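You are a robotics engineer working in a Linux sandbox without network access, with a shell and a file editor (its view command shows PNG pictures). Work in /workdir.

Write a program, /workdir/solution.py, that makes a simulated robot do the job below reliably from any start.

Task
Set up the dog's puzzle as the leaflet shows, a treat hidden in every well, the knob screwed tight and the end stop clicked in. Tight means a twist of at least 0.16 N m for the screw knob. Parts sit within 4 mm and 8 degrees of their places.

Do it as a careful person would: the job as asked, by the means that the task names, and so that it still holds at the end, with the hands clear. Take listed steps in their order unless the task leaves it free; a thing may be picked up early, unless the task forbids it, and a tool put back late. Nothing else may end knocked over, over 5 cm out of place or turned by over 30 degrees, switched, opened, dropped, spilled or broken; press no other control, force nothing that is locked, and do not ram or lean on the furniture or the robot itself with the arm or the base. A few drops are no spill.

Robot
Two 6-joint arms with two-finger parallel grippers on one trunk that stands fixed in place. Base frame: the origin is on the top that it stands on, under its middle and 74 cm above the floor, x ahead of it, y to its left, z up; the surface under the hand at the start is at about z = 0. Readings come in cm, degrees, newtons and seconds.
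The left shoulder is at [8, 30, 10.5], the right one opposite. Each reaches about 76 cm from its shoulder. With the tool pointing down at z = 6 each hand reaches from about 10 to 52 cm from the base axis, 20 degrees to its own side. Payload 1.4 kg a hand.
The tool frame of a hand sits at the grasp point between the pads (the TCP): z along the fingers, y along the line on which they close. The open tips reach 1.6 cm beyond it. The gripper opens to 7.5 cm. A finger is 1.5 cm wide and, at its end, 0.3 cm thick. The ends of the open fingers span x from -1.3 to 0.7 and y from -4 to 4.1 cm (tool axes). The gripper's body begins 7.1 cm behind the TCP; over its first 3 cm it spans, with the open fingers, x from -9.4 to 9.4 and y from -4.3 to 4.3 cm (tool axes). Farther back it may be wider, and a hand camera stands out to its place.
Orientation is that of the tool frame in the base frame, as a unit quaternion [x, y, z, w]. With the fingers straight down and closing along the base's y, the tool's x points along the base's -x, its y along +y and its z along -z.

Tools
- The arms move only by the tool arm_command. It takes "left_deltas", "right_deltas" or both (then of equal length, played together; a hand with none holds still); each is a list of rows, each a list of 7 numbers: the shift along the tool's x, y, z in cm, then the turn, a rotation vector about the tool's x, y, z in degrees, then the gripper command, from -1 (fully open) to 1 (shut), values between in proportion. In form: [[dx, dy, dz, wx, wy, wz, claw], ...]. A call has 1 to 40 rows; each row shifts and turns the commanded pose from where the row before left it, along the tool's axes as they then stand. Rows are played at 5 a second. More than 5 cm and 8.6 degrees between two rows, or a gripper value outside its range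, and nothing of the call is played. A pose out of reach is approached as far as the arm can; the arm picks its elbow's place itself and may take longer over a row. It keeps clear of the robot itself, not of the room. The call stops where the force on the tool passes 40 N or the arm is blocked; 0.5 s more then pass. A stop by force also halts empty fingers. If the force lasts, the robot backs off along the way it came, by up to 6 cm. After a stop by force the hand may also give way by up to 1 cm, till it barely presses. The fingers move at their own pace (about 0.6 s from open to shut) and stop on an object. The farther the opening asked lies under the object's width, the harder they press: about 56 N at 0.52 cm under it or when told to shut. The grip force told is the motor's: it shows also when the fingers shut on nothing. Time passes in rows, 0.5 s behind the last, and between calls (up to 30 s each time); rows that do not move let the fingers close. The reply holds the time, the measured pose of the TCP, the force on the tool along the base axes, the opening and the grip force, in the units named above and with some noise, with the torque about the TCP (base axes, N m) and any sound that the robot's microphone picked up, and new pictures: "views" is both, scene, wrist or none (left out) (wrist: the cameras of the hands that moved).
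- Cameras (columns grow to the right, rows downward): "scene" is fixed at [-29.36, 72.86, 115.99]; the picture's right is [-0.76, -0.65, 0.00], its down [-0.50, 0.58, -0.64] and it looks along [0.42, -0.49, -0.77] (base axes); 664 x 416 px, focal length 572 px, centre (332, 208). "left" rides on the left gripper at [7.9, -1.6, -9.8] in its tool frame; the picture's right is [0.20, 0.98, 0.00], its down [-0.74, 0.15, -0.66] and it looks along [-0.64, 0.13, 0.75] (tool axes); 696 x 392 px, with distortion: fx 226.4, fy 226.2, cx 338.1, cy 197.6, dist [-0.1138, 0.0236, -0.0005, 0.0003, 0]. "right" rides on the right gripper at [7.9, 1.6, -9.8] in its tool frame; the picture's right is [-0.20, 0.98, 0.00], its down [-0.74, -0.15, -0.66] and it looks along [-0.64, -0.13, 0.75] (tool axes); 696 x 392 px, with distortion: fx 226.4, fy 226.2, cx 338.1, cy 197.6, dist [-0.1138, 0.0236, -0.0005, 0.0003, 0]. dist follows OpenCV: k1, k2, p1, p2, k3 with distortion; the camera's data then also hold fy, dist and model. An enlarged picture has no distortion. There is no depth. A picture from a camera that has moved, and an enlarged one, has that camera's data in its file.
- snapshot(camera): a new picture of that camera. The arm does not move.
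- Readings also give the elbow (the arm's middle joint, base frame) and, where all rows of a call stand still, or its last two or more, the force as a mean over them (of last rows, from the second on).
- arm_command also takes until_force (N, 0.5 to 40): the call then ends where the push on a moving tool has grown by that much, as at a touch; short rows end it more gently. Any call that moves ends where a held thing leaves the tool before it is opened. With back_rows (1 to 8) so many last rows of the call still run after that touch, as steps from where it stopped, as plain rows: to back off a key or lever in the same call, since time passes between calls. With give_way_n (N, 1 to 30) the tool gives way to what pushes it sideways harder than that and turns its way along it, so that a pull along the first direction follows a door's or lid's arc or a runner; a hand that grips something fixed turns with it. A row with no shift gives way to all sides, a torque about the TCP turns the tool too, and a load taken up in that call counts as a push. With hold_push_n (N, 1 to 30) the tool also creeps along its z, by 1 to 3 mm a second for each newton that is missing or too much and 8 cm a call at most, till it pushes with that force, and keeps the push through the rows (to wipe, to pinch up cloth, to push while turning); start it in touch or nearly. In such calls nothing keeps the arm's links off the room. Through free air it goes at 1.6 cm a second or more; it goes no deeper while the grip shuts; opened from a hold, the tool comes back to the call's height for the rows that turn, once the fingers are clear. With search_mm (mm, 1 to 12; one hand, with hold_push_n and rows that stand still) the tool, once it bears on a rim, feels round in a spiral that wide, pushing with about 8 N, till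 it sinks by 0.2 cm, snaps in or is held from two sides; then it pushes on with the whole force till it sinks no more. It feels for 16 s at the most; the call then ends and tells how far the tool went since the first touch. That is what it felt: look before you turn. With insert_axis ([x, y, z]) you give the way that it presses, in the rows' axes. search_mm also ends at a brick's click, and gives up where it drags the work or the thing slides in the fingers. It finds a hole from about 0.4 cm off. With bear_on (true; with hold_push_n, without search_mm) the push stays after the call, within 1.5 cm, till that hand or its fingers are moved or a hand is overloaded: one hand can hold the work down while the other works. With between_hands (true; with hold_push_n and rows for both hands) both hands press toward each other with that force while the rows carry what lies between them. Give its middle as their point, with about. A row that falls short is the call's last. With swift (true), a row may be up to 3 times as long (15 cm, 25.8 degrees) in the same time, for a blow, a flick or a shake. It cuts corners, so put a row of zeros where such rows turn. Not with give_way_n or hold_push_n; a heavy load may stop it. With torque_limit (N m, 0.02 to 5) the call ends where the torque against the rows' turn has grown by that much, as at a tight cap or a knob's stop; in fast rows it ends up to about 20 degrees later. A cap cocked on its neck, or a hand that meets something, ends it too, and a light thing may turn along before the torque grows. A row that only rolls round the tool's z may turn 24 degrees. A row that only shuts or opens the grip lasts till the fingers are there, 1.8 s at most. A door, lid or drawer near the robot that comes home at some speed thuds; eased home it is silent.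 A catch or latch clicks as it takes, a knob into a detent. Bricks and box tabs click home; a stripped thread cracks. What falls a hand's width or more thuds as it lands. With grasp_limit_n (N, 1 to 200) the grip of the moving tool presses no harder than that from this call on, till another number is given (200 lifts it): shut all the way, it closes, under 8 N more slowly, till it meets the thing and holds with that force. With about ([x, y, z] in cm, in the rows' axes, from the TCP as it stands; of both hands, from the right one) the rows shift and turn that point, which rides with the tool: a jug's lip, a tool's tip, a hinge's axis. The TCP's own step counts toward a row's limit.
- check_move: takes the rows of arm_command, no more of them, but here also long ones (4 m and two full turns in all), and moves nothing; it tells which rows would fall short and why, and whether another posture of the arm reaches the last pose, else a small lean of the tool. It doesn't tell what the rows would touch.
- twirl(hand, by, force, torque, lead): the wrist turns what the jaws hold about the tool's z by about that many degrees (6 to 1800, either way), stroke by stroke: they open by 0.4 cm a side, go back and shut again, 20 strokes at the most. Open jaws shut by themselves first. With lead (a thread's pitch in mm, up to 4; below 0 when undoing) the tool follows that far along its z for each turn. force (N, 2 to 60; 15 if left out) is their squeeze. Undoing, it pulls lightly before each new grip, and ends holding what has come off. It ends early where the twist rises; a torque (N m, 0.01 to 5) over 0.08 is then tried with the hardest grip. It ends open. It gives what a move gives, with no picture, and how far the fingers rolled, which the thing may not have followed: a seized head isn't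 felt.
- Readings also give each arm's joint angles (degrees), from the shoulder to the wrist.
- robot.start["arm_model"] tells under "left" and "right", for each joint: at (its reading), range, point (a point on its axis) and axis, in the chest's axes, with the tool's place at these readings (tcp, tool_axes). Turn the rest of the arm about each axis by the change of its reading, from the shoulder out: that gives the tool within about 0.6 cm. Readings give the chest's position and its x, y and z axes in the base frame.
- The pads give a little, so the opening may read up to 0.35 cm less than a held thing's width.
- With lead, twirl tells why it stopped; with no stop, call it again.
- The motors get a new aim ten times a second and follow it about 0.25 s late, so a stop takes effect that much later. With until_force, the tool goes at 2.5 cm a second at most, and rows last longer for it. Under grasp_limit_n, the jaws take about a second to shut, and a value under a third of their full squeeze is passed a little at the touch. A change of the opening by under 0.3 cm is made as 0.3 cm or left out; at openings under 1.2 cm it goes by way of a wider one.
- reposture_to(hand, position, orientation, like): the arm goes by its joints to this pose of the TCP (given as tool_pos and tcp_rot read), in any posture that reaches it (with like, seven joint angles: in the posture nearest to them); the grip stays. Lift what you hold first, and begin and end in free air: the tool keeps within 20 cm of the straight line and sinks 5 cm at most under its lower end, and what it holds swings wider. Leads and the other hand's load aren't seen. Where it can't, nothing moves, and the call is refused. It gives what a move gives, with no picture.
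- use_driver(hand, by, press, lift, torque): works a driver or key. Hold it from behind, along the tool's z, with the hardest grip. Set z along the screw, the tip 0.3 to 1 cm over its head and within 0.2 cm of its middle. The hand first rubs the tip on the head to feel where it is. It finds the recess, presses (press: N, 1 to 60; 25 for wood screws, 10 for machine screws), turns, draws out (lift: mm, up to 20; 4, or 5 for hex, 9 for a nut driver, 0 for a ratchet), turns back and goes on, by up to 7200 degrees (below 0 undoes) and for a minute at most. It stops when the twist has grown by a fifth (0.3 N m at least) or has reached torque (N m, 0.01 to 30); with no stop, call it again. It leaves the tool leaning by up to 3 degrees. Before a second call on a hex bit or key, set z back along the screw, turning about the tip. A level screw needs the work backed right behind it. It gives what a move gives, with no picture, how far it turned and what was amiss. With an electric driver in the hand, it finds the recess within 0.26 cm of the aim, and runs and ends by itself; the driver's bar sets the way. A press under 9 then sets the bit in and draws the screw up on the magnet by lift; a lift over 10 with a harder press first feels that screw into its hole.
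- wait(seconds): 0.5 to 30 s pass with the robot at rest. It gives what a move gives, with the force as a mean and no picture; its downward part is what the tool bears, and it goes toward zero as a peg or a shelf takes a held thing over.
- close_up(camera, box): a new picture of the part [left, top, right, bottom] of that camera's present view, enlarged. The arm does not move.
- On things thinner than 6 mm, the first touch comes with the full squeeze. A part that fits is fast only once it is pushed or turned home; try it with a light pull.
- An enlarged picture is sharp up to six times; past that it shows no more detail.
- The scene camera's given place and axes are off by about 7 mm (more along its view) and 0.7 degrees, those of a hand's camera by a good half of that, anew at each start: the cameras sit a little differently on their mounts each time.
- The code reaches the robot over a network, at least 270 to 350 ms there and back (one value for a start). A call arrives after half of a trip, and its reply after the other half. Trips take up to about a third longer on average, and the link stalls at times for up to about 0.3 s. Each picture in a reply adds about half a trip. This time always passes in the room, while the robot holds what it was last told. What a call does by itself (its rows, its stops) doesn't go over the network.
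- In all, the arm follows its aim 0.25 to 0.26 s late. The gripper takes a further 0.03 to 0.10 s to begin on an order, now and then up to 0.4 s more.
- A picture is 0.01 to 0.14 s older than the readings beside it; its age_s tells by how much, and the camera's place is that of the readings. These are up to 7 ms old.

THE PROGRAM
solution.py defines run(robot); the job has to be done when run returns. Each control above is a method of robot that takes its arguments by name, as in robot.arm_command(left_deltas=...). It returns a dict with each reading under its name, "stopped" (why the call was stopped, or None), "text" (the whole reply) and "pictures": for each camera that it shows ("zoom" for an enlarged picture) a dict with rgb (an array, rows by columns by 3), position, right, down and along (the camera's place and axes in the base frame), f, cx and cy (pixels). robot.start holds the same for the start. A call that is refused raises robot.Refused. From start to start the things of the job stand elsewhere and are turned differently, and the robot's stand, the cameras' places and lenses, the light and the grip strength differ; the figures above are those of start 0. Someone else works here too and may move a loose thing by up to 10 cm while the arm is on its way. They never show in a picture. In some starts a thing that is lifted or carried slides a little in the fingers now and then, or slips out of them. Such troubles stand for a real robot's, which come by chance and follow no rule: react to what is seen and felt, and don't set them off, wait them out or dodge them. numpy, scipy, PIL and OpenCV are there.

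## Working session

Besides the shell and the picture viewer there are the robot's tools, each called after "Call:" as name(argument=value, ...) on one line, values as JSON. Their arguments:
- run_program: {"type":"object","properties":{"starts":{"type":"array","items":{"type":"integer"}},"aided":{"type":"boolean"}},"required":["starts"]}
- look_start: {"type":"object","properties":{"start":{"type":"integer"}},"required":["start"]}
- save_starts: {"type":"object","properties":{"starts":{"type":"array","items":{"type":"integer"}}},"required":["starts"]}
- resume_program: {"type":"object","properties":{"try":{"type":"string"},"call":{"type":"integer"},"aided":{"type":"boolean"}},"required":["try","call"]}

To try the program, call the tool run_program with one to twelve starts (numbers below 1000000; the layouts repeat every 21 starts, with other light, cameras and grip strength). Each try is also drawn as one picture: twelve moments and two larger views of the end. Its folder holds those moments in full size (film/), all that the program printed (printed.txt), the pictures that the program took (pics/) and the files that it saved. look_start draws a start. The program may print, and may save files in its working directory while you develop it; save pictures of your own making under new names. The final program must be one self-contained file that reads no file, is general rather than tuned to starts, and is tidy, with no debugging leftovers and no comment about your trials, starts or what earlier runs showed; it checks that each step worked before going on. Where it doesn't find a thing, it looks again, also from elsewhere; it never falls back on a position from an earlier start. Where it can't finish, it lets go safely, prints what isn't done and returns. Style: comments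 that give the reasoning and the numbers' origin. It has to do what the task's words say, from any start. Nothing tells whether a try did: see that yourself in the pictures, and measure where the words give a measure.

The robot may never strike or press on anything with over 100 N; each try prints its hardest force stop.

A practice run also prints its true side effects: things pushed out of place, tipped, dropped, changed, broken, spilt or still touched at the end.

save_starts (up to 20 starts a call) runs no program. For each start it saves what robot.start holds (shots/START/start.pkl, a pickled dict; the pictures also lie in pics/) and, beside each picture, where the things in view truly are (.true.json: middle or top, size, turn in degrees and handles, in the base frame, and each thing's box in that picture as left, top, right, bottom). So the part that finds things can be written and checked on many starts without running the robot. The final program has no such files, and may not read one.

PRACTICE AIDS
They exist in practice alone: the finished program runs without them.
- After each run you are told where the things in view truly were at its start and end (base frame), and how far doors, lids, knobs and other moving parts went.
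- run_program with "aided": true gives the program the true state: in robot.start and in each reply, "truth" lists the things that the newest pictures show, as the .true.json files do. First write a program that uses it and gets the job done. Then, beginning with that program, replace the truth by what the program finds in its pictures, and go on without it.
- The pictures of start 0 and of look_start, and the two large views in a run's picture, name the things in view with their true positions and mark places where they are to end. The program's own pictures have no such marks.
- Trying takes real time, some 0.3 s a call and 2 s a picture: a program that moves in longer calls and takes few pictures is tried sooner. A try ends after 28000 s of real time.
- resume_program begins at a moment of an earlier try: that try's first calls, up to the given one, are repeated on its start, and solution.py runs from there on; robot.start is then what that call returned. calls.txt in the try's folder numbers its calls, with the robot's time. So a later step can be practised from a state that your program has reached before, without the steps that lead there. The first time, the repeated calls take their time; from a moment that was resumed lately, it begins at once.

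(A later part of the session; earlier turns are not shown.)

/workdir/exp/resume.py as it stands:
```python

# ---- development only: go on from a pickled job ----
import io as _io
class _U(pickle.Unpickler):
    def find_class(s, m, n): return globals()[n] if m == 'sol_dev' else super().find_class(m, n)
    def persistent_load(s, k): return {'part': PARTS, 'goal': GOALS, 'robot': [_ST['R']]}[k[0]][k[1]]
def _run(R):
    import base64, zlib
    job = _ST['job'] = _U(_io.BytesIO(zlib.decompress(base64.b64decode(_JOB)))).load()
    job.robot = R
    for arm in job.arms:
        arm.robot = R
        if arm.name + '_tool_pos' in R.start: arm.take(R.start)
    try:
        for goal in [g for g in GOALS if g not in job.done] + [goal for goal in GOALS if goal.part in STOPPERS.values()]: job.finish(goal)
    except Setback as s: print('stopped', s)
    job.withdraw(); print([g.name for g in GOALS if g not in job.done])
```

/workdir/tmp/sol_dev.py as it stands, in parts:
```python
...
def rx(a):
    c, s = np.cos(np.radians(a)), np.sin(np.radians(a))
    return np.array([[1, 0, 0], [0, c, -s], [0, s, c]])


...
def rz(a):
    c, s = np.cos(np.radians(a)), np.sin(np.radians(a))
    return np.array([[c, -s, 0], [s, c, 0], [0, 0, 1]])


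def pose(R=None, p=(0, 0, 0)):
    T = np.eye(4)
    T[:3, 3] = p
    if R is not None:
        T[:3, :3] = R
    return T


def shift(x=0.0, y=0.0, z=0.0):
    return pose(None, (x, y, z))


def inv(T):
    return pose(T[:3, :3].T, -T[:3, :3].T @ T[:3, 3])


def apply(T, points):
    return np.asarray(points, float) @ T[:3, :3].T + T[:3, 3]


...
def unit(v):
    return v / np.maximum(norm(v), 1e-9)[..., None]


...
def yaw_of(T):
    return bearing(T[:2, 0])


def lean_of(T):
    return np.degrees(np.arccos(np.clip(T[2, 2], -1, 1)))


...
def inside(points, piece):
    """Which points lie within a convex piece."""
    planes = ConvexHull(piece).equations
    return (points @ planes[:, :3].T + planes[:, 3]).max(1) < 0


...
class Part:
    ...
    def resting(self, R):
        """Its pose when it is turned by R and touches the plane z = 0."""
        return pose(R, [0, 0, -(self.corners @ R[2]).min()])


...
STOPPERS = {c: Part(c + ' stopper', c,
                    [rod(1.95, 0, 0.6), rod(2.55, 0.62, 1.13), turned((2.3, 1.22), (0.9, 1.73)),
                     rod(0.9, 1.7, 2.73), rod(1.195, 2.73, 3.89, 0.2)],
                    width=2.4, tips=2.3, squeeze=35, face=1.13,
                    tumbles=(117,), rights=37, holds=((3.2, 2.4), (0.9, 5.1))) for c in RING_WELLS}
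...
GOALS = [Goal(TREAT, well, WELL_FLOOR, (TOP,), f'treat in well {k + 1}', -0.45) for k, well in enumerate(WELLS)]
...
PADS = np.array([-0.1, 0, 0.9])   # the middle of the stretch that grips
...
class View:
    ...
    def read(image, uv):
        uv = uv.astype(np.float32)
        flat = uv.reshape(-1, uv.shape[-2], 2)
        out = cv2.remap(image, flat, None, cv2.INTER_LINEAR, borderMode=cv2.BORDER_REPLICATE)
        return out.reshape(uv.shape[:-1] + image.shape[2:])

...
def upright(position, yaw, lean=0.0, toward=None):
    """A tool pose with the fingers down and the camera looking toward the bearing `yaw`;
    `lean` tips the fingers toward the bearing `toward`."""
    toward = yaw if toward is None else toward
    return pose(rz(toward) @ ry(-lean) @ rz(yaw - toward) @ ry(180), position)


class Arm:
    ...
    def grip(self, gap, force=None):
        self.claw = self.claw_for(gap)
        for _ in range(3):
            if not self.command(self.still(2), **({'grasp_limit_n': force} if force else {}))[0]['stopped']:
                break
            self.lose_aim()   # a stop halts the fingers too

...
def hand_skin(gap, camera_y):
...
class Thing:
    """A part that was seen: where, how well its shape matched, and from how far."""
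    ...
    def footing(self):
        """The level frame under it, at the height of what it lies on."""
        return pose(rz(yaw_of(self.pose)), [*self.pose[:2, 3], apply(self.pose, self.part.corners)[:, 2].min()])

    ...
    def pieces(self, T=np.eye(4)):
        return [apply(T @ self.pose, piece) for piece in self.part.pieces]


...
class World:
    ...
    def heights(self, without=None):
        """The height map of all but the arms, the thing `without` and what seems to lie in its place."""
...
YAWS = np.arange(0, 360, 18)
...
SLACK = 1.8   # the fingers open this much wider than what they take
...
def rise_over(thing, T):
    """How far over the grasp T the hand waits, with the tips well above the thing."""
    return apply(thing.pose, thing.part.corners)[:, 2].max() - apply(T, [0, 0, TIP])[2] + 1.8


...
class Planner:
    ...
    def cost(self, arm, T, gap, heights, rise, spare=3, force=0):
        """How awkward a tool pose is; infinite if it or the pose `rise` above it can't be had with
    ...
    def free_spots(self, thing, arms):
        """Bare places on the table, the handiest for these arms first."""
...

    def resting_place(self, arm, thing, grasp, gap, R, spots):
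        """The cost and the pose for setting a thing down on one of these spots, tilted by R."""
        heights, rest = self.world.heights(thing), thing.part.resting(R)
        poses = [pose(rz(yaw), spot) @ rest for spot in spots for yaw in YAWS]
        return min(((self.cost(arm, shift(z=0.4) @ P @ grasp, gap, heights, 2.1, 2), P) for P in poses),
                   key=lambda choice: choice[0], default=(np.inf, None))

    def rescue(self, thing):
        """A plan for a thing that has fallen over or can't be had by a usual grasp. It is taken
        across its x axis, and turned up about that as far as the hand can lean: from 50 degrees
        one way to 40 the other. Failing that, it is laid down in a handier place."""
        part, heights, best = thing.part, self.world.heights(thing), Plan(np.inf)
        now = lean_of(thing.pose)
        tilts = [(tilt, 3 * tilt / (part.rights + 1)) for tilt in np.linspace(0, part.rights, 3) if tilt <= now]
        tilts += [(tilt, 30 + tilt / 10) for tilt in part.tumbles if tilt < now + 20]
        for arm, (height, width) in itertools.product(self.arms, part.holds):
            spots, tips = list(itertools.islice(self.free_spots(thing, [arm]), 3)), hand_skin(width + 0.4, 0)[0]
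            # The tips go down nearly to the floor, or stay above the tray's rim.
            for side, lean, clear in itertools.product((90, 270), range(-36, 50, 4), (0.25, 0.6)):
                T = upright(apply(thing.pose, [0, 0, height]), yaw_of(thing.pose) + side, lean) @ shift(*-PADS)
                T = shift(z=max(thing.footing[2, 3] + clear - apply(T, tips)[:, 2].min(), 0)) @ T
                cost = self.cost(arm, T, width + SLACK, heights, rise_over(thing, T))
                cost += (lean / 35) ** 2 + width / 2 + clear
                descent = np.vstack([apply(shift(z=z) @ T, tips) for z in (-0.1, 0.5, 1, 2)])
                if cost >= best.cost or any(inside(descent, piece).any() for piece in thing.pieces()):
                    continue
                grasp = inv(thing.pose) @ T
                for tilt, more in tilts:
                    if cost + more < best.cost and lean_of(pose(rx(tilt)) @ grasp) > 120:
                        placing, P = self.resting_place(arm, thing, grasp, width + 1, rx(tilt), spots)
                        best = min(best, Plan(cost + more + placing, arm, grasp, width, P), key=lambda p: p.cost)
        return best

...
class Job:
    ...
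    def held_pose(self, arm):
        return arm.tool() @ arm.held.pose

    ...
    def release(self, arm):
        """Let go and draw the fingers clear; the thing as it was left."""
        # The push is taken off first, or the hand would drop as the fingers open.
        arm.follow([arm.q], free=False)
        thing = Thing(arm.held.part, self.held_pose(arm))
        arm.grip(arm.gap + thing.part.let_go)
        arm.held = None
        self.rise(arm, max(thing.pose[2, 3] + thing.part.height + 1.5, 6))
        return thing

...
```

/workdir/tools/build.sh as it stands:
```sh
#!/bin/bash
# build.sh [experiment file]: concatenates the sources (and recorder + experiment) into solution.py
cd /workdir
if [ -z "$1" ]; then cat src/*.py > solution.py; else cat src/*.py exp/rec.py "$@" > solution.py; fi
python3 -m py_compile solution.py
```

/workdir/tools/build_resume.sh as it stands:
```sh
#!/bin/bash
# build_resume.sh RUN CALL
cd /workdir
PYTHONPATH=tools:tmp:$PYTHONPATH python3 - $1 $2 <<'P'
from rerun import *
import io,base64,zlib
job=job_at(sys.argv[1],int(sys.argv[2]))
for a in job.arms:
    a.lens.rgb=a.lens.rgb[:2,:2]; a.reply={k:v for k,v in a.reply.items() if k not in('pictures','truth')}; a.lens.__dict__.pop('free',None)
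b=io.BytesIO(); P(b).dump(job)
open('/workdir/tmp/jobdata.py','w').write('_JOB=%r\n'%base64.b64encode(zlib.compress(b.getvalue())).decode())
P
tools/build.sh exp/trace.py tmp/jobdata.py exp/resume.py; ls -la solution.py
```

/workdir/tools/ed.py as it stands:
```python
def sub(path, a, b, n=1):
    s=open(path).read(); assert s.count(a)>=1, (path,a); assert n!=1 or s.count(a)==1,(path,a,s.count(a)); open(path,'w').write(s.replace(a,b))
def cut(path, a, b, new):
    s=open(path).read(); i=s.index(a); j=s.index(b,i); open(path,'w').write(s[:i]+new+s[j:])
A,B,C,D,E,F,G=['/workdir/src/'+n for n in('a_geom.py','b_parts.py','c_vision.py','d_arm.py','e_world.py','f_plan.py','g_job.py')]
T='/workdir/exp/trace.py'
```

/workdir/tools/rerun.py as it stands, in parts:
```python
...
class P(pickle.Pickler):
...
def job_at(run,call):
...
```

```bash
cd /workdir; PYTHONPATH=tools:$PYTHONPATH python3 - <<'E'
from ed import *
s=open('/workdir/exp/resume.py').read()
if 'job.robot = R' not in s:
    sub('/workdir/exp/resume.py',"    for arm in job.arms:\n","    job.robot = R\n    for arm in job.arms:\n        arm.robot = R\n")
E
tools/build_resume.sh 022_start34 571; ls runs | tail -3
```

```text
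-rw-r--r-- 1 agent agent 877528 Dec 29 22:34 solution.py
022_start33
022_start34
023_start34
```

Call:
resume_program(try="runs/022_start34", call=571, aided=true)

```text
start 34: the program ran to its end; ended at 1735 s after 184 calls; force stops 0; side effects: none; picture: runs/024_start34/film.png
truly, at the start (base frame, cm): dog puzzle board middle [23.0, -1.6, 3.9], turned -84.0 degrees; bone shaped treat middle [15.4, -34.2, 1.1], turned 7.0 degrees; bone shaped treat middle [16.1, -39.0, 1.1], turned 13.0 degrees; bone shaped treat middle [16.9, -43.8, 1.1], turned 5.0 degrees; bone shaped treat middle [17.7, -48.7, 1.1], turned 1.0 degrees; bone shaped treat middle [20.7, -33.3, 1.1], turned 17.0 degrees; bone shaped treat middle [21.5, -38.2, 1.1], turned 10.0 degrees; bone shaped treat middle [22.2, -43.0, 1.1], turned 12.0 degrees; bone shaped treat middle [23.0, -47.8, 1.1], turned 10.0 degrees; red stopper middle [41.5, -20.8, 2.0], turned -9.0 degrees; yellow stopper middle [40.0, -13.5, 2.0], turned -97.0 degrees; blue slide middle [42.4, 30.0, 1.6], turned -93.0 degrees; orange slide middle [42.1, 20.1, 1.6], turned -10.0 degrees; spacer ring middle [44.3, -6.2, 2.3], turned -85.0 degrees; puzzle disc middle [23.6, 34.8, 1.4], turned 173.0 degrees; locking peg middle [54.6, 24.5, 2.3], turned -124.0 degrees
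truly, at the end (base frame, cm): dog puzzle board middle [23.0, -1.6, 3.9], turned -84.0 degrees; bone shaped treat middle [28.5, -3.7, 1.9], turned 104.0 degrees; red stopper middle [37.6, 30.5, 1.9], turned -93.0 degrees; green stopper middle [29.1, -10.3, 4.7], turned 174.0 degrees; yellow stopper middle [29.7, -16.6, 4.7], turned -110.0 degrees; blue slide middle [18.7, -6.0, 4.9], turned -84.0 degrees; orange slide middle [19.2, -11.4, 4.9], turned -84.0 degrees; puzzle disc middle [22.0, 8.2, 5.2], turned -84.0 degrees; locking peg middle [25.1, 3.7, 4.5], turned -174.0 degrees; screw knob middle [22.0, 8.1, 7.7], turned -139.0 degrees; end stop middle [19.7, -16.3, 4.2], turned -108.0 degrees; biscuit tray middle [19.4, -41.0, 0.5], turned -82.0 degrees
stopped red stopper: it is not seen in its place
['red stopper']
```

```bash
cd /workdir; grep -v "update\|blend\|see_board" runs/024_start34/dbg.txt | cut -c1-200 | head -90
```

```text
[0 1407] GOAL red stopper
[2 1407]     measure #1 red stopper 38/97 step [-0.13  0.22 -0.21 -2.91 -0.72 -0.  ] z 2.49 vs truth (array([-18.18, -19.1 ,   2.53]), 0, 116)
[2 1407]     shows_seated False
[2 1407]   viewpoint [28.32 -4.29] left
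[5 1412]     measure #2 red stopper 52/160 step [ 0.08  0.1   0.01 -2.51  2.21  0.  ] z 2.71 vs truth (array([-18.28, -19.43,   2.76]), 0, 116)
[5 1412]     shows_seated False
[5 1412]   plan red stopper [45.4 15.4  2.8] tilt 117 ('left', 'cost 45.0 lean 24') (array([36., 30.]), 117)
[8 1418]     measure #3 red stopper 107/107 step [-0.12 -0.01  0.04 -0.65  5.87 -2.99] z 2.76 vs truth (array([-0.02, -0.38, -0.  ]), 0, 116)
[8 1418]   plan red stopper [45.3 15.6  2.8] tilt 116 ('left', 'cost 45.1 lean 24') (array([36., 30.]), 117)
[12 1425]     align [ 0.01 -0.01 -0.06]
[15 1431]     grip (0, 35) gap 4.99 force 35.6
[18 1437]     measure #4 red stopper 78/78 step [ 0.01  0.02  0.04 -0.56 -0.22  0.07] z 4.55 vs truth (array([ 0.17, -0.26,  0.09]), 0, 116)
[19 1439]     align [-0.    0.01  0.06]
[20 1441]     sink to 2.59 got 2.86 off [0.11 0.02] F [-0. -1.  4.] gap 4.99
[20 1441]     release at [-30.47  16.05   2.86] [-0. -1.  4.]
[22 1444]     grip (5.890000000000001,) gap 5.9 force 0.1
[23 1446]   plan red stopper [36.1 30.   2.9] tilt 117 ('left', 'cost 43.3 lean 4') (array([36., 30.]), 117)
[26 1449]     measure #5 red stopper 95/99 step [-0.38 -0.16  0.1  -1.31  3.58 -1.81] z 2.68 vs truth (array([ 0.17, -0.25, -0.06]), 0, 115)
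[26 1449]   plan red stopper [36.1 29.6  2.8] tilt 116 ('left', 'cost 43.3 lean 4') (array([36., 30.]), 117)
[27 1453]     align [ 0.05 -0.    0.12]
[29 1458]     grip (0, 35) gap 2.26 force 35.3
[32 1463]     measure #6 red stopper 90/90 step [-0.03 -0.03 -0.03 -0.33  0.35 -0.04] z 4.55 vs truth (array([ 0.17, -0.34, -0.  ]), 0, 116)
[33 1465]     align [0.04 0.05 0.11]
[34 1467]     sink to 2.59 got 2.79 off [-0.04  0.03] F [-1.  1.  4.] gap 2.26
[34 1467]     release at [-30.49  15.91   2.79] [-1.  1.  4.]
[36 1470]     grip (3.1599999999999997,) gap 3.17 force 0.2
[37 1472]   plan red stopper [36.  30.   2.8] tilt 117 ('left', 'cost 43.3 lean 0') (array([36., 30.]), 117)
[40 1474]     measure #7 red stopper 93/107 step [ 0.06 -0.1  -0.02 -1.17 -0.68  0.34] z 2.72 vs truth (array([ 0.13, -0.32, -0.03]), 0, 116)
[40 1474]   plan red stopper [35.9 30.1  2.8] tilt 116 ('left', 'cost 43.3 lean 4') (array([36., 30.]), 117)
[41 1478]     align [-0.09 -0.01 -0.16]
[43 1483]     grip (0, 35) gap 2.26 force 35.3
[46 1488]     measure #8 red stopper 91/91 step [ 0.03  0.01  0.07 -0.68 -0.8   0.03] z 4.58 vs truth (array([ 0.24, -0.32,  0.03]), 0, 116)
[47 1490]     align [ 0.02 -0.06  0.05]
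[48 1492]     sink to 2.59 got 2.80 off [ 0.02 -0.01] F [ 0. -1.  3.] gap 2.26
[48 1492]     release at [-30.45  15.96   2.8 ] [ 0. -1.  3.]
[50 1495]     grip (3.1599999999999997,) gap 3.15 force 0.1
[51 1497]   plan red stopper [36.  30.   2.8] tilt 117 ('left', 'cost 43.3 lean 0') (array([36., 30.]), 117)
[54 1499]     measure #9 red stopper 96/108 step [ 0.01 -0.06  0.04 -0.97 -0.14  0.07] z 2.73 vs truth (array([ 0.17, -0.33, -0.02]), 0, 116)
[54 1499]   plan red stopper [36.  30.   2.8] tilt 116 ('left', 'cost 43.3 lean 4') (array([36., 30.]), 117)
[55 1503]     align [ 0.04  0.03 -0.15]
[57 1508]     grip (0, 35) gap 2.26 force 34.2
[60 1513]     measure #10 red stopper 92/92 step [-0.01 -0.04  0.05 -0.41  0.06 -0.03] z 4.48 vs truth (array([ 0.21, -0.32,  0.02]), 0, 116)
[61 1515]     align [ 0.03 -0.02  0.13]
[62 1517]     sink to 2.59 got 2.83 off [0.01 0.01] F [ 1. -0.  4.] gap 2.26
[62 1517]     release at [-30.47  15.95   2.83] [ 1. -0.  4.]
[64 1520]     grip (3.1599999999999997,) gap 3.15 force 0.0
[65 1522]   plan red stopper [36.  30.   2.8] tilt 117 ('left', 'cost 43.3 lean 0') (array([36., 30.]), 117)
[68 1524]     measure #11 red stopper 94/107 step [ 0.06 -0.18  0.   -1.57  0.79 -0.4 ] z 2.68 vs truth (array([ 0.18, -0.23, -0.06]), 0, 115)
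[68 1524]   plan red stopper [35.9 30.   2.8] tilt 116 ('left', 'cost 43.3 lean 4') (array([36., 30.]), 117)
[69 1528]     align [ 0.05 -0.02 -0.05]
[72 1534]     grip (0, 35) gap 2.26 force 35.4
[75 1539]     measure #12 red stopper 90/90 step [-0.   -0.04 -0.08  0.04  0.05 -0.02] z 4.58 vs truth (array([ 0.16, -0.33,  0.  ]), 0, 116)
[76 1541]     align [-0.02  0.03  0.06]
[77 1543]     sink to 2.59 got 2.79 off [0.06 0.03] F [ 2. -0.  4.] gap 2.26
[77 1543]     release at [-30.48  16.01   2.79] [ 2. -0.  4.]
[79 1546]     grip (3.1599999999999997,) gap 3.15 force 0.0
[80 1548]   plan red stopper [36.1 30.   2.8] tilt 117 ('left', 'cost 43.3 lean 4') (array([36., 30.]), 117)
[83 1551]     measure #13 red stopper 92/103 step [ 0.04 -0.09  0.05 -1.23 -0.14  0.07] z 2.69 vs truth (array([ 0.23, -0.24, -0.05]), 0, 115)
[83 1551]   plan red stopper [36.  30.1  2.8] tilt 116 ('left', 'cost 43.3 lean 4') (array([36., 30.]), 117)
[84 1555]     align [0.08 0.01 0.33]
[86 1559]     grip (0, 35) gap 2.26 force 34.8
[89 1564]     measure #14 red stopper 91/91 step [-0.   -0.03 -0.   -0.01 -0.16 -0.01] z 4.51 vs truth (array([ 0.26, -0.26,  0.04]), 0, 116)
[90 1566]     align [0.06 0.01 0.06]
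[91 1568]     sink to 2.59 got 2.81 off [ 0.02 -0.02] F [ 2. -1.  4.] gap 2.26
[91 1568]     release at [-30.44  15.96   2.81] [ 2. -1.  4.]
[93 1571]     grip (3.1599999999999997,) gap 3.17 force 0.1
[94 1573]   plan red stopper [36.  30.   2.8] tilt 117 ('left', 'cost 43.3 lean 0') (array([36., 30.]), 117)
[97 1576]     measure #15 red stopper 92/107 step [ 0.04 -0.1   0.01 -0.85 -0.56  0.27] z 2.72 vs truth (array([ 0.13, -0.3 , -0.03]), 0, 116)
[97 1576]   plan red stopper [36.  30.   2.8] tilt 116 ('left', 'cost 43.3 lean 4') (array([36., 30.]), 117)
[98 1580]     align [-0.01 -0.04 -0.19]
[101 1585]     grip (0, 35) gap 2.24 force 34.0
[104 1590]     measure #16 red stopper 90/90 step [ 0.03 -0.03 -0.01 -0.21 -0.53 -0.01] z 4.65 vs truth (array([ 0.2 , -0.24, -0.  ]), 0, 116)
[105 1592]     align [-0.    0.    0.13]
[106 1594]     sink to 2.59 got 2.81 off [ 0.06 -0.01] F [2. 0. 5.] gap 2.24
[106 1594]     release at [-30.45  16.     2.81] [2. 0. 5.]
[108 1597]     grip (3.14,) gap 3.15 force 0.1
[109 1599]   plan red stopper [36.1 30.   2.8] tilt 117 ('left', 'cost 43.3 lean 0') (array([36., 30.]), 117)
[112 1602]     measure #17 red stopper 97/109 step [ 0.08 -0.09 -0.02 -0.92  1.47 -0.75] z 2.74 vs truth (array([ 0.15, -0.28, -0.01]), 0, 116)
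[112 1602]   plan red stopper [36.  30.1  2.8] tilt 116 ('left', 'cost 43.3 lean 4') (array([36., 30.]), 117)
[113 1606]     align [ 0.04 -0.1  -0.22]
[116 1612]     grip (0, 35) gap 2.26 force 34.6
[119 1617]     measure #18 red stopper 89/89 step [-0.   -0.04 -0.04 -0.42  0.05 -0.01] z 4.53 vs truth (array([ 0.17, -0.39, -0.03]), 0, 116)
[120 1619]     align [-0.07  0.07  0.11]
[121 1620]     sink to 2.59 got 2.79 off [0.01 0.05] F [-2.  0.  2.] gap 2.26
[121 1620]     release at [-30.51  15.95   2.79] [-2.  0.  2.]
[123 1623]     grip (3.1599999999999997,) gap 3.15 force 0.1
[124 1626]   plan red stopper [36.  30.1  2.8] tilt 117 ('left', 'cost 43.3 lean 4') (array([36., 30.]), 117)
[127 1628]     measure #19 red stopper 93/104 step [ 0.02 -0.12  0.02 -1.34  0.14 -0.08] z 2.69 vs truth (array([ 0.23, -0.32, -0.05]), 0, 115)
[127 1628]   plan red stopper [35.9 30.1  2.8] tilt 116 ('left', 'cost 43.3 lean 4') (array([36., 30.]), 117)
[128 1632]     align [-0.05 -0.   -0.07]
```

```bash
cd /workdir; cat > tmp/t39.py <<'E'
from rerun import *
from t27 import why
job=job_at('022_start34',571); w=job.world; pl=job.planner
job.done.pop(GOALS[8]); w.placed=list(job.done.values()); w.loose=[]
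part=STOPPERS['red']; arm=job.arms[0]; print(arm.link.low,arm.link.high)
for yaw in (-90,0,90):
  thing=Thing(part,pose(rz(yaw),[36,30,0])@part.resting(rx(117))); h=w.heights(thing)
  spots=list(itertools.islice(pl.free_spots(thing,[arm]),3)); print(yaw,spots)
  for height,width in part.holds:
    tips=hand_skin(width+.4,0)[0]
    for side in (90,270):
      out=[]
      for lean in range(-48,56,4):
        T = upright(apply(thing.pose, [0, 0, height]), yaw_of(thing.pose) + side, lean) @ shift(*-PADS)
        T = shift(z=max(thing.footing[2, 3] + .25 - apply(T, tips)[:, 2].min(), 0)) @ T
        descent = np.vstack([apply(shift(z=z) @ T, tips) for z in (-0.1, 0.5, 1, 2)])
        c=pl.cost(arm,T,width+SLACK,h,rise_over(thing,T)); hit=any(inside(descent, piece).any() for piece in thing.pieces())
        grasp=inv(thing.pose)@T; l2=180-lean_of(pose(rx(37))@grasp)
        if l2<62: out.append('%d:%.0f%s>%.0f:%.0f'%(lean,c,'X'*hit,l2,pl.resting_place(arm,thing,grasp,width+1,rx(37),spots)[0]))
      print('  ',height,side,' '.join(out))
E
PYTHONPATH=tools:tmp:$PYTHONPATH python3 tmp/t39.py
```

```text
[-173.  -88.    2.  -88.  -88. -118.] [148. 118. 175.  88.  88. 118.]
-90 [array([36., 30.,  0.]), array([30., 48.,  0.]), array([24., 54.,  0.])]
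   3.2 90 20:0X>60:inf 24:0X>56:inf 28:0X>52:3 32:0X>48:2 36:0X>44:2 40:0>40:2 44:0>36:1 48:inf>32:1 52:inf>28:1
   3.2 270 -48:infX>32:0 -44:infX>36:0 -40:infX>40:0 -36:inf>44:0 -32:inf>48:0 -28:inf>52:0 -24:inf>56:0 -20:inf>60:inf
   0.9 90 20:0>60:inf 24:0>56:inf 28:0>52:inf 32:0>48:inf 36:0>44:inf 40:0>40:2 44:0>36:1 48:0>32:1 52:inf>28:1
   0.9 270 -48:inf>32:0 -44:inf>36:0 -40:inf>40:0 -36:inf>44:0 -32:inf>48:0 -28:inf>52:inf -24:inf>56:inf -20:inf>60:inf
0 [array([36., 30.,  0.]), array([30., 48.,  0.]), array([24., 54.,  0.])]
   3.2 90 20:2X>60:inf 24:2X>56:inf 28:2X>52:3 32:3X>48:2 36:3X>44:2 40:4>40:2 44:inf>36:1 48:inf>32:1 52:inf>28:1
   3.2 270 -48:infX>32:0 -44:infX>36:0 -40:infX>40:0 -36:inf>44:0 -32:inf>48:0 -28:inf>52:0 -24:inf>56:0 -20:1>60:inf
   0.9 90 20:2>60:inf 24:2>56:inf 28:2>52:inf 32:3>48:inf 36:3>44:inf 40:3>40:2 44:4>36:1 48:inf>32:1 52:inf>28:1
   0.9 270 -48:inf>32:0 -44:inf>36:0 -40:inf>40:0 -36:inf>44:0 -32:inf>48:0 -28:inf>52:inf -24:1>56:inf -20:1>60:inf
90 [array([36., 30.,  0.]), array([30., 48.,  0.]), array([24., 54.,  0.])]
   3.2 90 20:infX>60:inf 24:infX>56:inf 28:infX>52:3 32:infX>48:2 36:infX>44:2 40:inf>40:2 44:inf>36:1 48:inf>32:1 52:inf>28:1
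   3.2 270 -48:infX>32:0 -44:infX>36:0 -40:infX>40:0 -36:inf>44:0 -32:inf>48:0 -28:inf>52:0 -24:inf>56:0 -20:inf>60:inf
   0.9 90 20:inf>60:inf 24:inf>56:inf 28:inf>52:inf 32:inf>48:inf 36:inf>44:inf 40:inf>40:2 44:inf>36:1 48:inf>32:1 52:inf>28:1
   0.9 270 -48:inf>32:0 -44:inf>36:0 -40:inf>40:0 -36:inf>44:0 -32:inf>48:0 -28:inf>52:inf -24:inf>56:inf -20:inf>60:inf
```

```bash
cd /workdir; PYTHONPATH=tools:$PYTHONPATH python3 - <<'E'
from ed import *
cut(F,"    def resting_place(","    def rescue(",'''    def resting_place(self, arm, thing, grasp, gap, R, spots):
        """The cost and the pose for setting a thing down on one of these spots, tilted by R. If it stays
        tilted, its top should point to the arm, as the hand leans farthest outward."""
        heights, rest = self.world.heights(thing), thing.part.resting(R)
        stays = lean_of(rest) > thing.part.rights + 1

        def rating(P):
            outward = P[:2, 2] @ unit(P[:2, 3] - arm.link.base[:2])
            return self.cost(arm, shift(z=0.4) @ P @ grasp, gap, heights, 2.1, 2) + 4 * stays * (1 + outward), P

        return min((rating(pose(rz(yaw), spot) @ rest) for spot in spots for yaw in YAWS),
                   key=lambda choice: choice[0], default=(np.inf, None))

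''')
E
tools/build_resume.sh 022_start34 571
```

```text
-rw-r--r-- 1 agent agent 877792 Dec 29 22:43 solution.py
```

Call:
resume_program(try="runs/022_start34", call=571, aided=true)

```text
start 34: the program ran to its end; ended at 1541 s after 68 calls; force stops 0; side effects: none; picture: runs/025_start34/film.png
truly, at the start (base frame, cm): dog puzzle board middle [23.0, -1.6, 3.9], turned -84.0 degrees; bone shaped treat middle [15.4, -34.2, 1.1], turned 7.0 degrees; bone shaped treat middle [16.1, -39.0, 1.1], turned 13.0 degrees; bone shaped treat middle [16.9, -43.8, 1.1], turned 5.0 degrees; bone shaped treat middle [17.7, -48.7, 1.1], turned 1.0 degrees; bone shaped treat middle [20.7, -33.3, 1.1], turned 17.0 degrees; bone shaped treat middle [21.5, -38.2, 1.1], turned 10.0 degrees; bone shaped treat middle [22.2, -43.0, 1.1], turned 12.0 degrees; bone shaped treat middle [23.0, -47.8, 1.1], turned 10.0 degrees; red stopper middle [41.5, -20.8, 2.0], turned -9.0 degrees; yellow stopper middle [40.0, -13.5, 2.0], turned -97.0 degrees; blue slide middle [42.4, 30.0, 1.6], turned -93.0 degrees; orange slide middle [42.1, 20.1, 1.6], turned -10.0 degrees; spacer ring middle [44.3, -6.2, 2.3], turned -85.0 degrees; puzzle disc middle [23.6, 34.8, 1.4], turned 173.0 degrees; locking peg middle [54.6, 24.5, 2.3], turned -124.0 degrees
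truly, at the end (base frame, cm): dog puzzle board middle [23.0, -1.6, 3.9], turned -84.0 degrees; red stopper middle [28.5, -4.1, 4.7], turned -174.0 degrees; green stopper middle [29.1, -10.3, 4.7], turned 174.0 degrees; yellow stopper middle [29.7, -16.6, 4.7], turned -110.0 degrees; blue slide middle [18.7, -6.0, 4.9], turned -84.0 degrees; orange slide middle [19.2, -11.4, 4.9], turned -84.0 degrees; puzzle disc middle [22.0, 8.2, 5.2], turned -84.0 degrees; locking peg middle [25.1, 3.7, 4.5], turned -174.0 degrees; screw knob middle [22.0, 8.1, 7.7], turned -139.0 degrees; end stop middle [19.7, -16.3, 4.2], turned -108.0 degrees; biscuit tray middle [19.4, -41.0, 0.5], turned -82.0 degrees
[]
```

```bash
cd /workdir; grep -v "update\|blend\|see_board" runs/025_start34/dbg.txt | cut -c1-170 | head -60
```

```text
[0 1407] GOAL red stopper
[2 1407]     measure #1 red stopper 37/99 step [-0.18  0.13 -0.16 -2.38 -0.67  0.  ] z 2.54 vs truth (array([-18.29, -19.06,   2.58]), 0, 116)
[2 1407]     shows_seated False
[2 1407]   viewpoint [28.32 -4.29] left
[5 1412]     measure #2 red stopper 53/160 step [ 0.11  0.1  -0.01 -2.18  2.41  0.  ] z 2.69 vs truth (array([-18.29, -19.47,   2.73]), 0, 116)
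[5 1412]     shows_seated False
[5 1412]   plan red stopper [45.3 15.4  2.8] tilt 117 ('left', 'cost 50.7 lean 24') (array([30., 48.]), 117)
[8 1419]     measure #3 red stopper 103/107 step [-0.12  0.01  0.05 -0.54  5.78 -2.94] z 2.77 vs truth (array([-0.01, -0.41,  0.  ]), 0, 116)
[8 1419]   plan red stopper [45.4 15.6  2.8] tilt 116 ('left', 'cost 50.7 lean 24') (array([30., 48.]), 117)
[10 1425]     align [ 0.03 -0.1   0.13]
[12 1430]     grip (0, 35) gap 4.99 force 35.8
[15 1437]     measure #4 red stopper 79/79 step [ 0.01  0.03  0.06 -0.13  0.06 -0.  ] z 4.42 vs truth (array([ 0.37, -0.18, -0.06]), 0, 116)
[16 1440]     align [ 0.11 -0.15  0.05]
[17 1441]     sink to 2.59 got 2.85 off [ 0.17 -0.02] F [1. 1. 4.] gap 4.99
[17 1441]     release at [-48.9   11.75   2.85] [1. 1. 4.]
[19 1444]     grip (5.890000000000001,) gap 5.9 force 0.1
[20 1446]   plan red stopper [30.2 48.   2.9] tilt 117 ('left', 'cost 6.1 lean -24') (array([36., 30.]), 37)
[23 1452]     measure #5 red stopper 123/133 step [-0.17 -0.3   0.19 -1.19  1.71 -0.85] z 2.52 vs truth (array([ 0.32, -0.25, -0.23]), 0, 116)
[23 1452]   plan red stopper [30.  47.8  2.7] tilt 116 ('left', 'cost 6.1 lean -24') (array([36., 30.]), 37)
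[25 1458]     align [ 0.06 -0.01  0.02]
[27 1462]     grip (0, 35) gap 2.26 force 34.9
[30 1470]     measure #6 red stopper 85/111 step [ 0.01 -0.21 -0.03 -0.45  0.2  -0.01] z 2.60 vs truth (array([ 0.38, -0.26, -0.04]), 0, 36)
[31 1472]     align [-0.08 -0.07  0.02]
[32 1474]     sink to 0.97 got 1.15 off [ 0.27 -0.08] F [0. 0. 3.] gap 2.26
[32 1474]     release at [-30.35  16.2    1.15] [0. 0. 3.]
[34 1477]     grip (3.1599999999999997,) gap 3.15 force 0.0
[35 1479]   plan red stopper [36.3 29.9  1.1] tilt 36 ('left', 'cost 3.7 lean -6') None
[38 1484]     measure #7 red stopper 46/160 step [ 0.25 -0.33 -1.89  4.91  3.88  5.25] z -0.58 vs truth (array([ 2.19, -0.3 , -1.12]), 0, 0)
[38 1484]     measure #8 red stopper 27/114 step [-0.88  0.48 -0.85 -0.01 -0.01  0.  ] z -0.85 vs truth (array([ 2.31, -0.12, -0.9 ]), 0, 0)
[38 1484]     measure #9 red stopper 18/150 step [ -0.73  -0.7    0.14   0.86 -24.01  12.25] z 2.10 vs truth (array([ 1.69, -0.19, -0.81]), 0, 0)
[38 1484]     measure #10 red stopper 15/122 step [ -0.89  -0.64  -0.51  -8.02 -11.83   6.05] z 2.44 vs truth (array([ 1.96, -1.38, -0.19]), 0, 0)
[38 1484]     measure #11 red stopper 12/111 step [  1.12  -0.47  -1.1  -12.25   5.79  -2.98] z 2.86 vs truth (array([1.63, 0.03, 0.37]), 0, 0)
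[38 1484]     measure #12 red stopper 10/142 step [  0.68  -0.33   0.45   1.65  22.73 -11.58] z 2.29 vs truth (array([ 1.78, -0.53, -0.64]), 0, 0)
[38 1484]     measure #13 red stopper 10/158 step [ 0.16  0.02  0.22  0.39 12.36 -6.31] z 2.70 vs truth (array([ 2.79, -1.01, -0.19]), 0, 0)
[38 1484]     measure #14 red stopper 8/143 step [ 0.07  0.28  1.62  5.69 -9.33  4.74] z 2.30 vs truth (array([ 1.84, -1.11, -0.75]), 0, 0)
[38 1484] SETBACK it isn't what it seemed
[38 1484]   recover left 4.16 None
[41 1492]     grip (4.16,) gap 4.16 force 0.0
[41 1492]   plan red stopper [34.6 30.4  0. ] tilt 0 ('left', 'cost 1.1 lean 12') None
[44 1495]     measure #15 red stopper 144/144 step [ 0.03  0.02 -0.07  0.12 -0.12  0.  ] z -0.07 vs truth (array([ 0.23, -0.17, -0.12]), 0, 0)
[44 1495]   plan red stopper [34.7 30.4 -0. ] tilt 0 ('left', 'cost 0.6 lean 12') None
[45 1498]     align [0.03 0.01 0.17]
[47 1502]     grip (0, 35) gap 2.26 force 34.9
[51 1509]     measure #16 red stopper 121/123 step [ 0.03  0.01 -0.01  0.19 -0.66 -0.01] z 5.67 vs truth (array([-0.12, -0.22, -0.09]), 0, 0)
[55 1515]     align [ 0.01 -0.03 -0.02]
[56 1518]     sink to 0.70 got 2.55 off [-0.03 -0.25] F [ 1. -2. 11.] gap 2.29
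[56 1518]     RIM red stopper 3.3 missed 0 IN [ 0.24 -0.06]
[57 1521]     sink to 0.70 got 2.61 off [-0.01 -0.14] F [ 1. -1. 11.] gap 2.29
[58 1524]     FOLLOW {'rest': 3, 'free': False} tool [2.8  5.   6.34] [ 0. -1. 17.] 
[58 1524]     press 15 F [ 0. -1. 17.] moved [ 0.01  0.13 -0.09] None
[58 1524]     release at [3.14 5.18 2.52] [ 0. -1. 17.]
[60 1526]     grip (3.19,) gap 3.17 force 0.2
[63 1528]     measure #17 red stopper 118/142 step [ 0.09  0.05 -0.04  1.01 -0.62  0.  ] z 2.66 vs truth (array([-0.16, -0.26, -0.1 ]), 0, 0)
[63 1528]     SEAT red stopper 118/142 [0.06 0.03 0.   0.67 0.4  0.  ] filled 0.9911822 disc 1.00 of 51
[63 1528]     shows_seated True
[63 1528] GOAL green stopper
[65 1528]     measure #18 green stopper 101/121 step [ 0.    0.05 -0.06  0.07 -0.23 -0.  ] z 2.64 vs truth (array([-0.17, -0.26, -0.11]), 0, 0)
[65 1528]     SEAT green stopper 101/121 [0.02 0.03 0.03 0.04 0.16 0.  ] filled None disc 0.94 of 30
[65 1528]     shows_seated True
[65 1528] GOAL yellow stopper
```

```bash
cd /workdir; PYTHONPATH=tools:$PYTHONPATH python3 - <<'E'
from ed import *
sub(G,'''"""Let go and draw the fingers clear; the thing as it was left."""''','''"""Let go and draw the fingers clear; the thing as it was left, though it may yet settle."""''')
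sub(G,"""        thing = Thing(arm.held.part, self.held_pose(arm))
        arm.grip(arm.gap""","""        thing = Thing(arm.held.part, self.held_pose(arm), 0.75)
        arm.grip(arm.gap""")
E
grep -oh "'heard': '[^']*'" runs/0{19,20,22}*/dbg.txt | sort | uniq -c; grep -h "tighten" runs/022*/dbg.txt | cut -c1-100; tools/build.sh exp/trace.py; rm -rf /tmp/src_run026; cp -r src /tmp/src_run026
```

```text
     18 'heard': 'snap'
[561 1315]     tighten True twist 0.47 lag 3.2 gap 3.08
[530 1251]     tighten True twist 0.45 lag 3.1 gap 3.06
[530 1325]     tighten True twist 0.52 lag 3.0 gap 3.08
[557 1294]     tighten True twist 0.57 lag 3.6 gap 3.09
[544 1356]     tighten True twist 0.45 lag 3.0 gap 3.07
```

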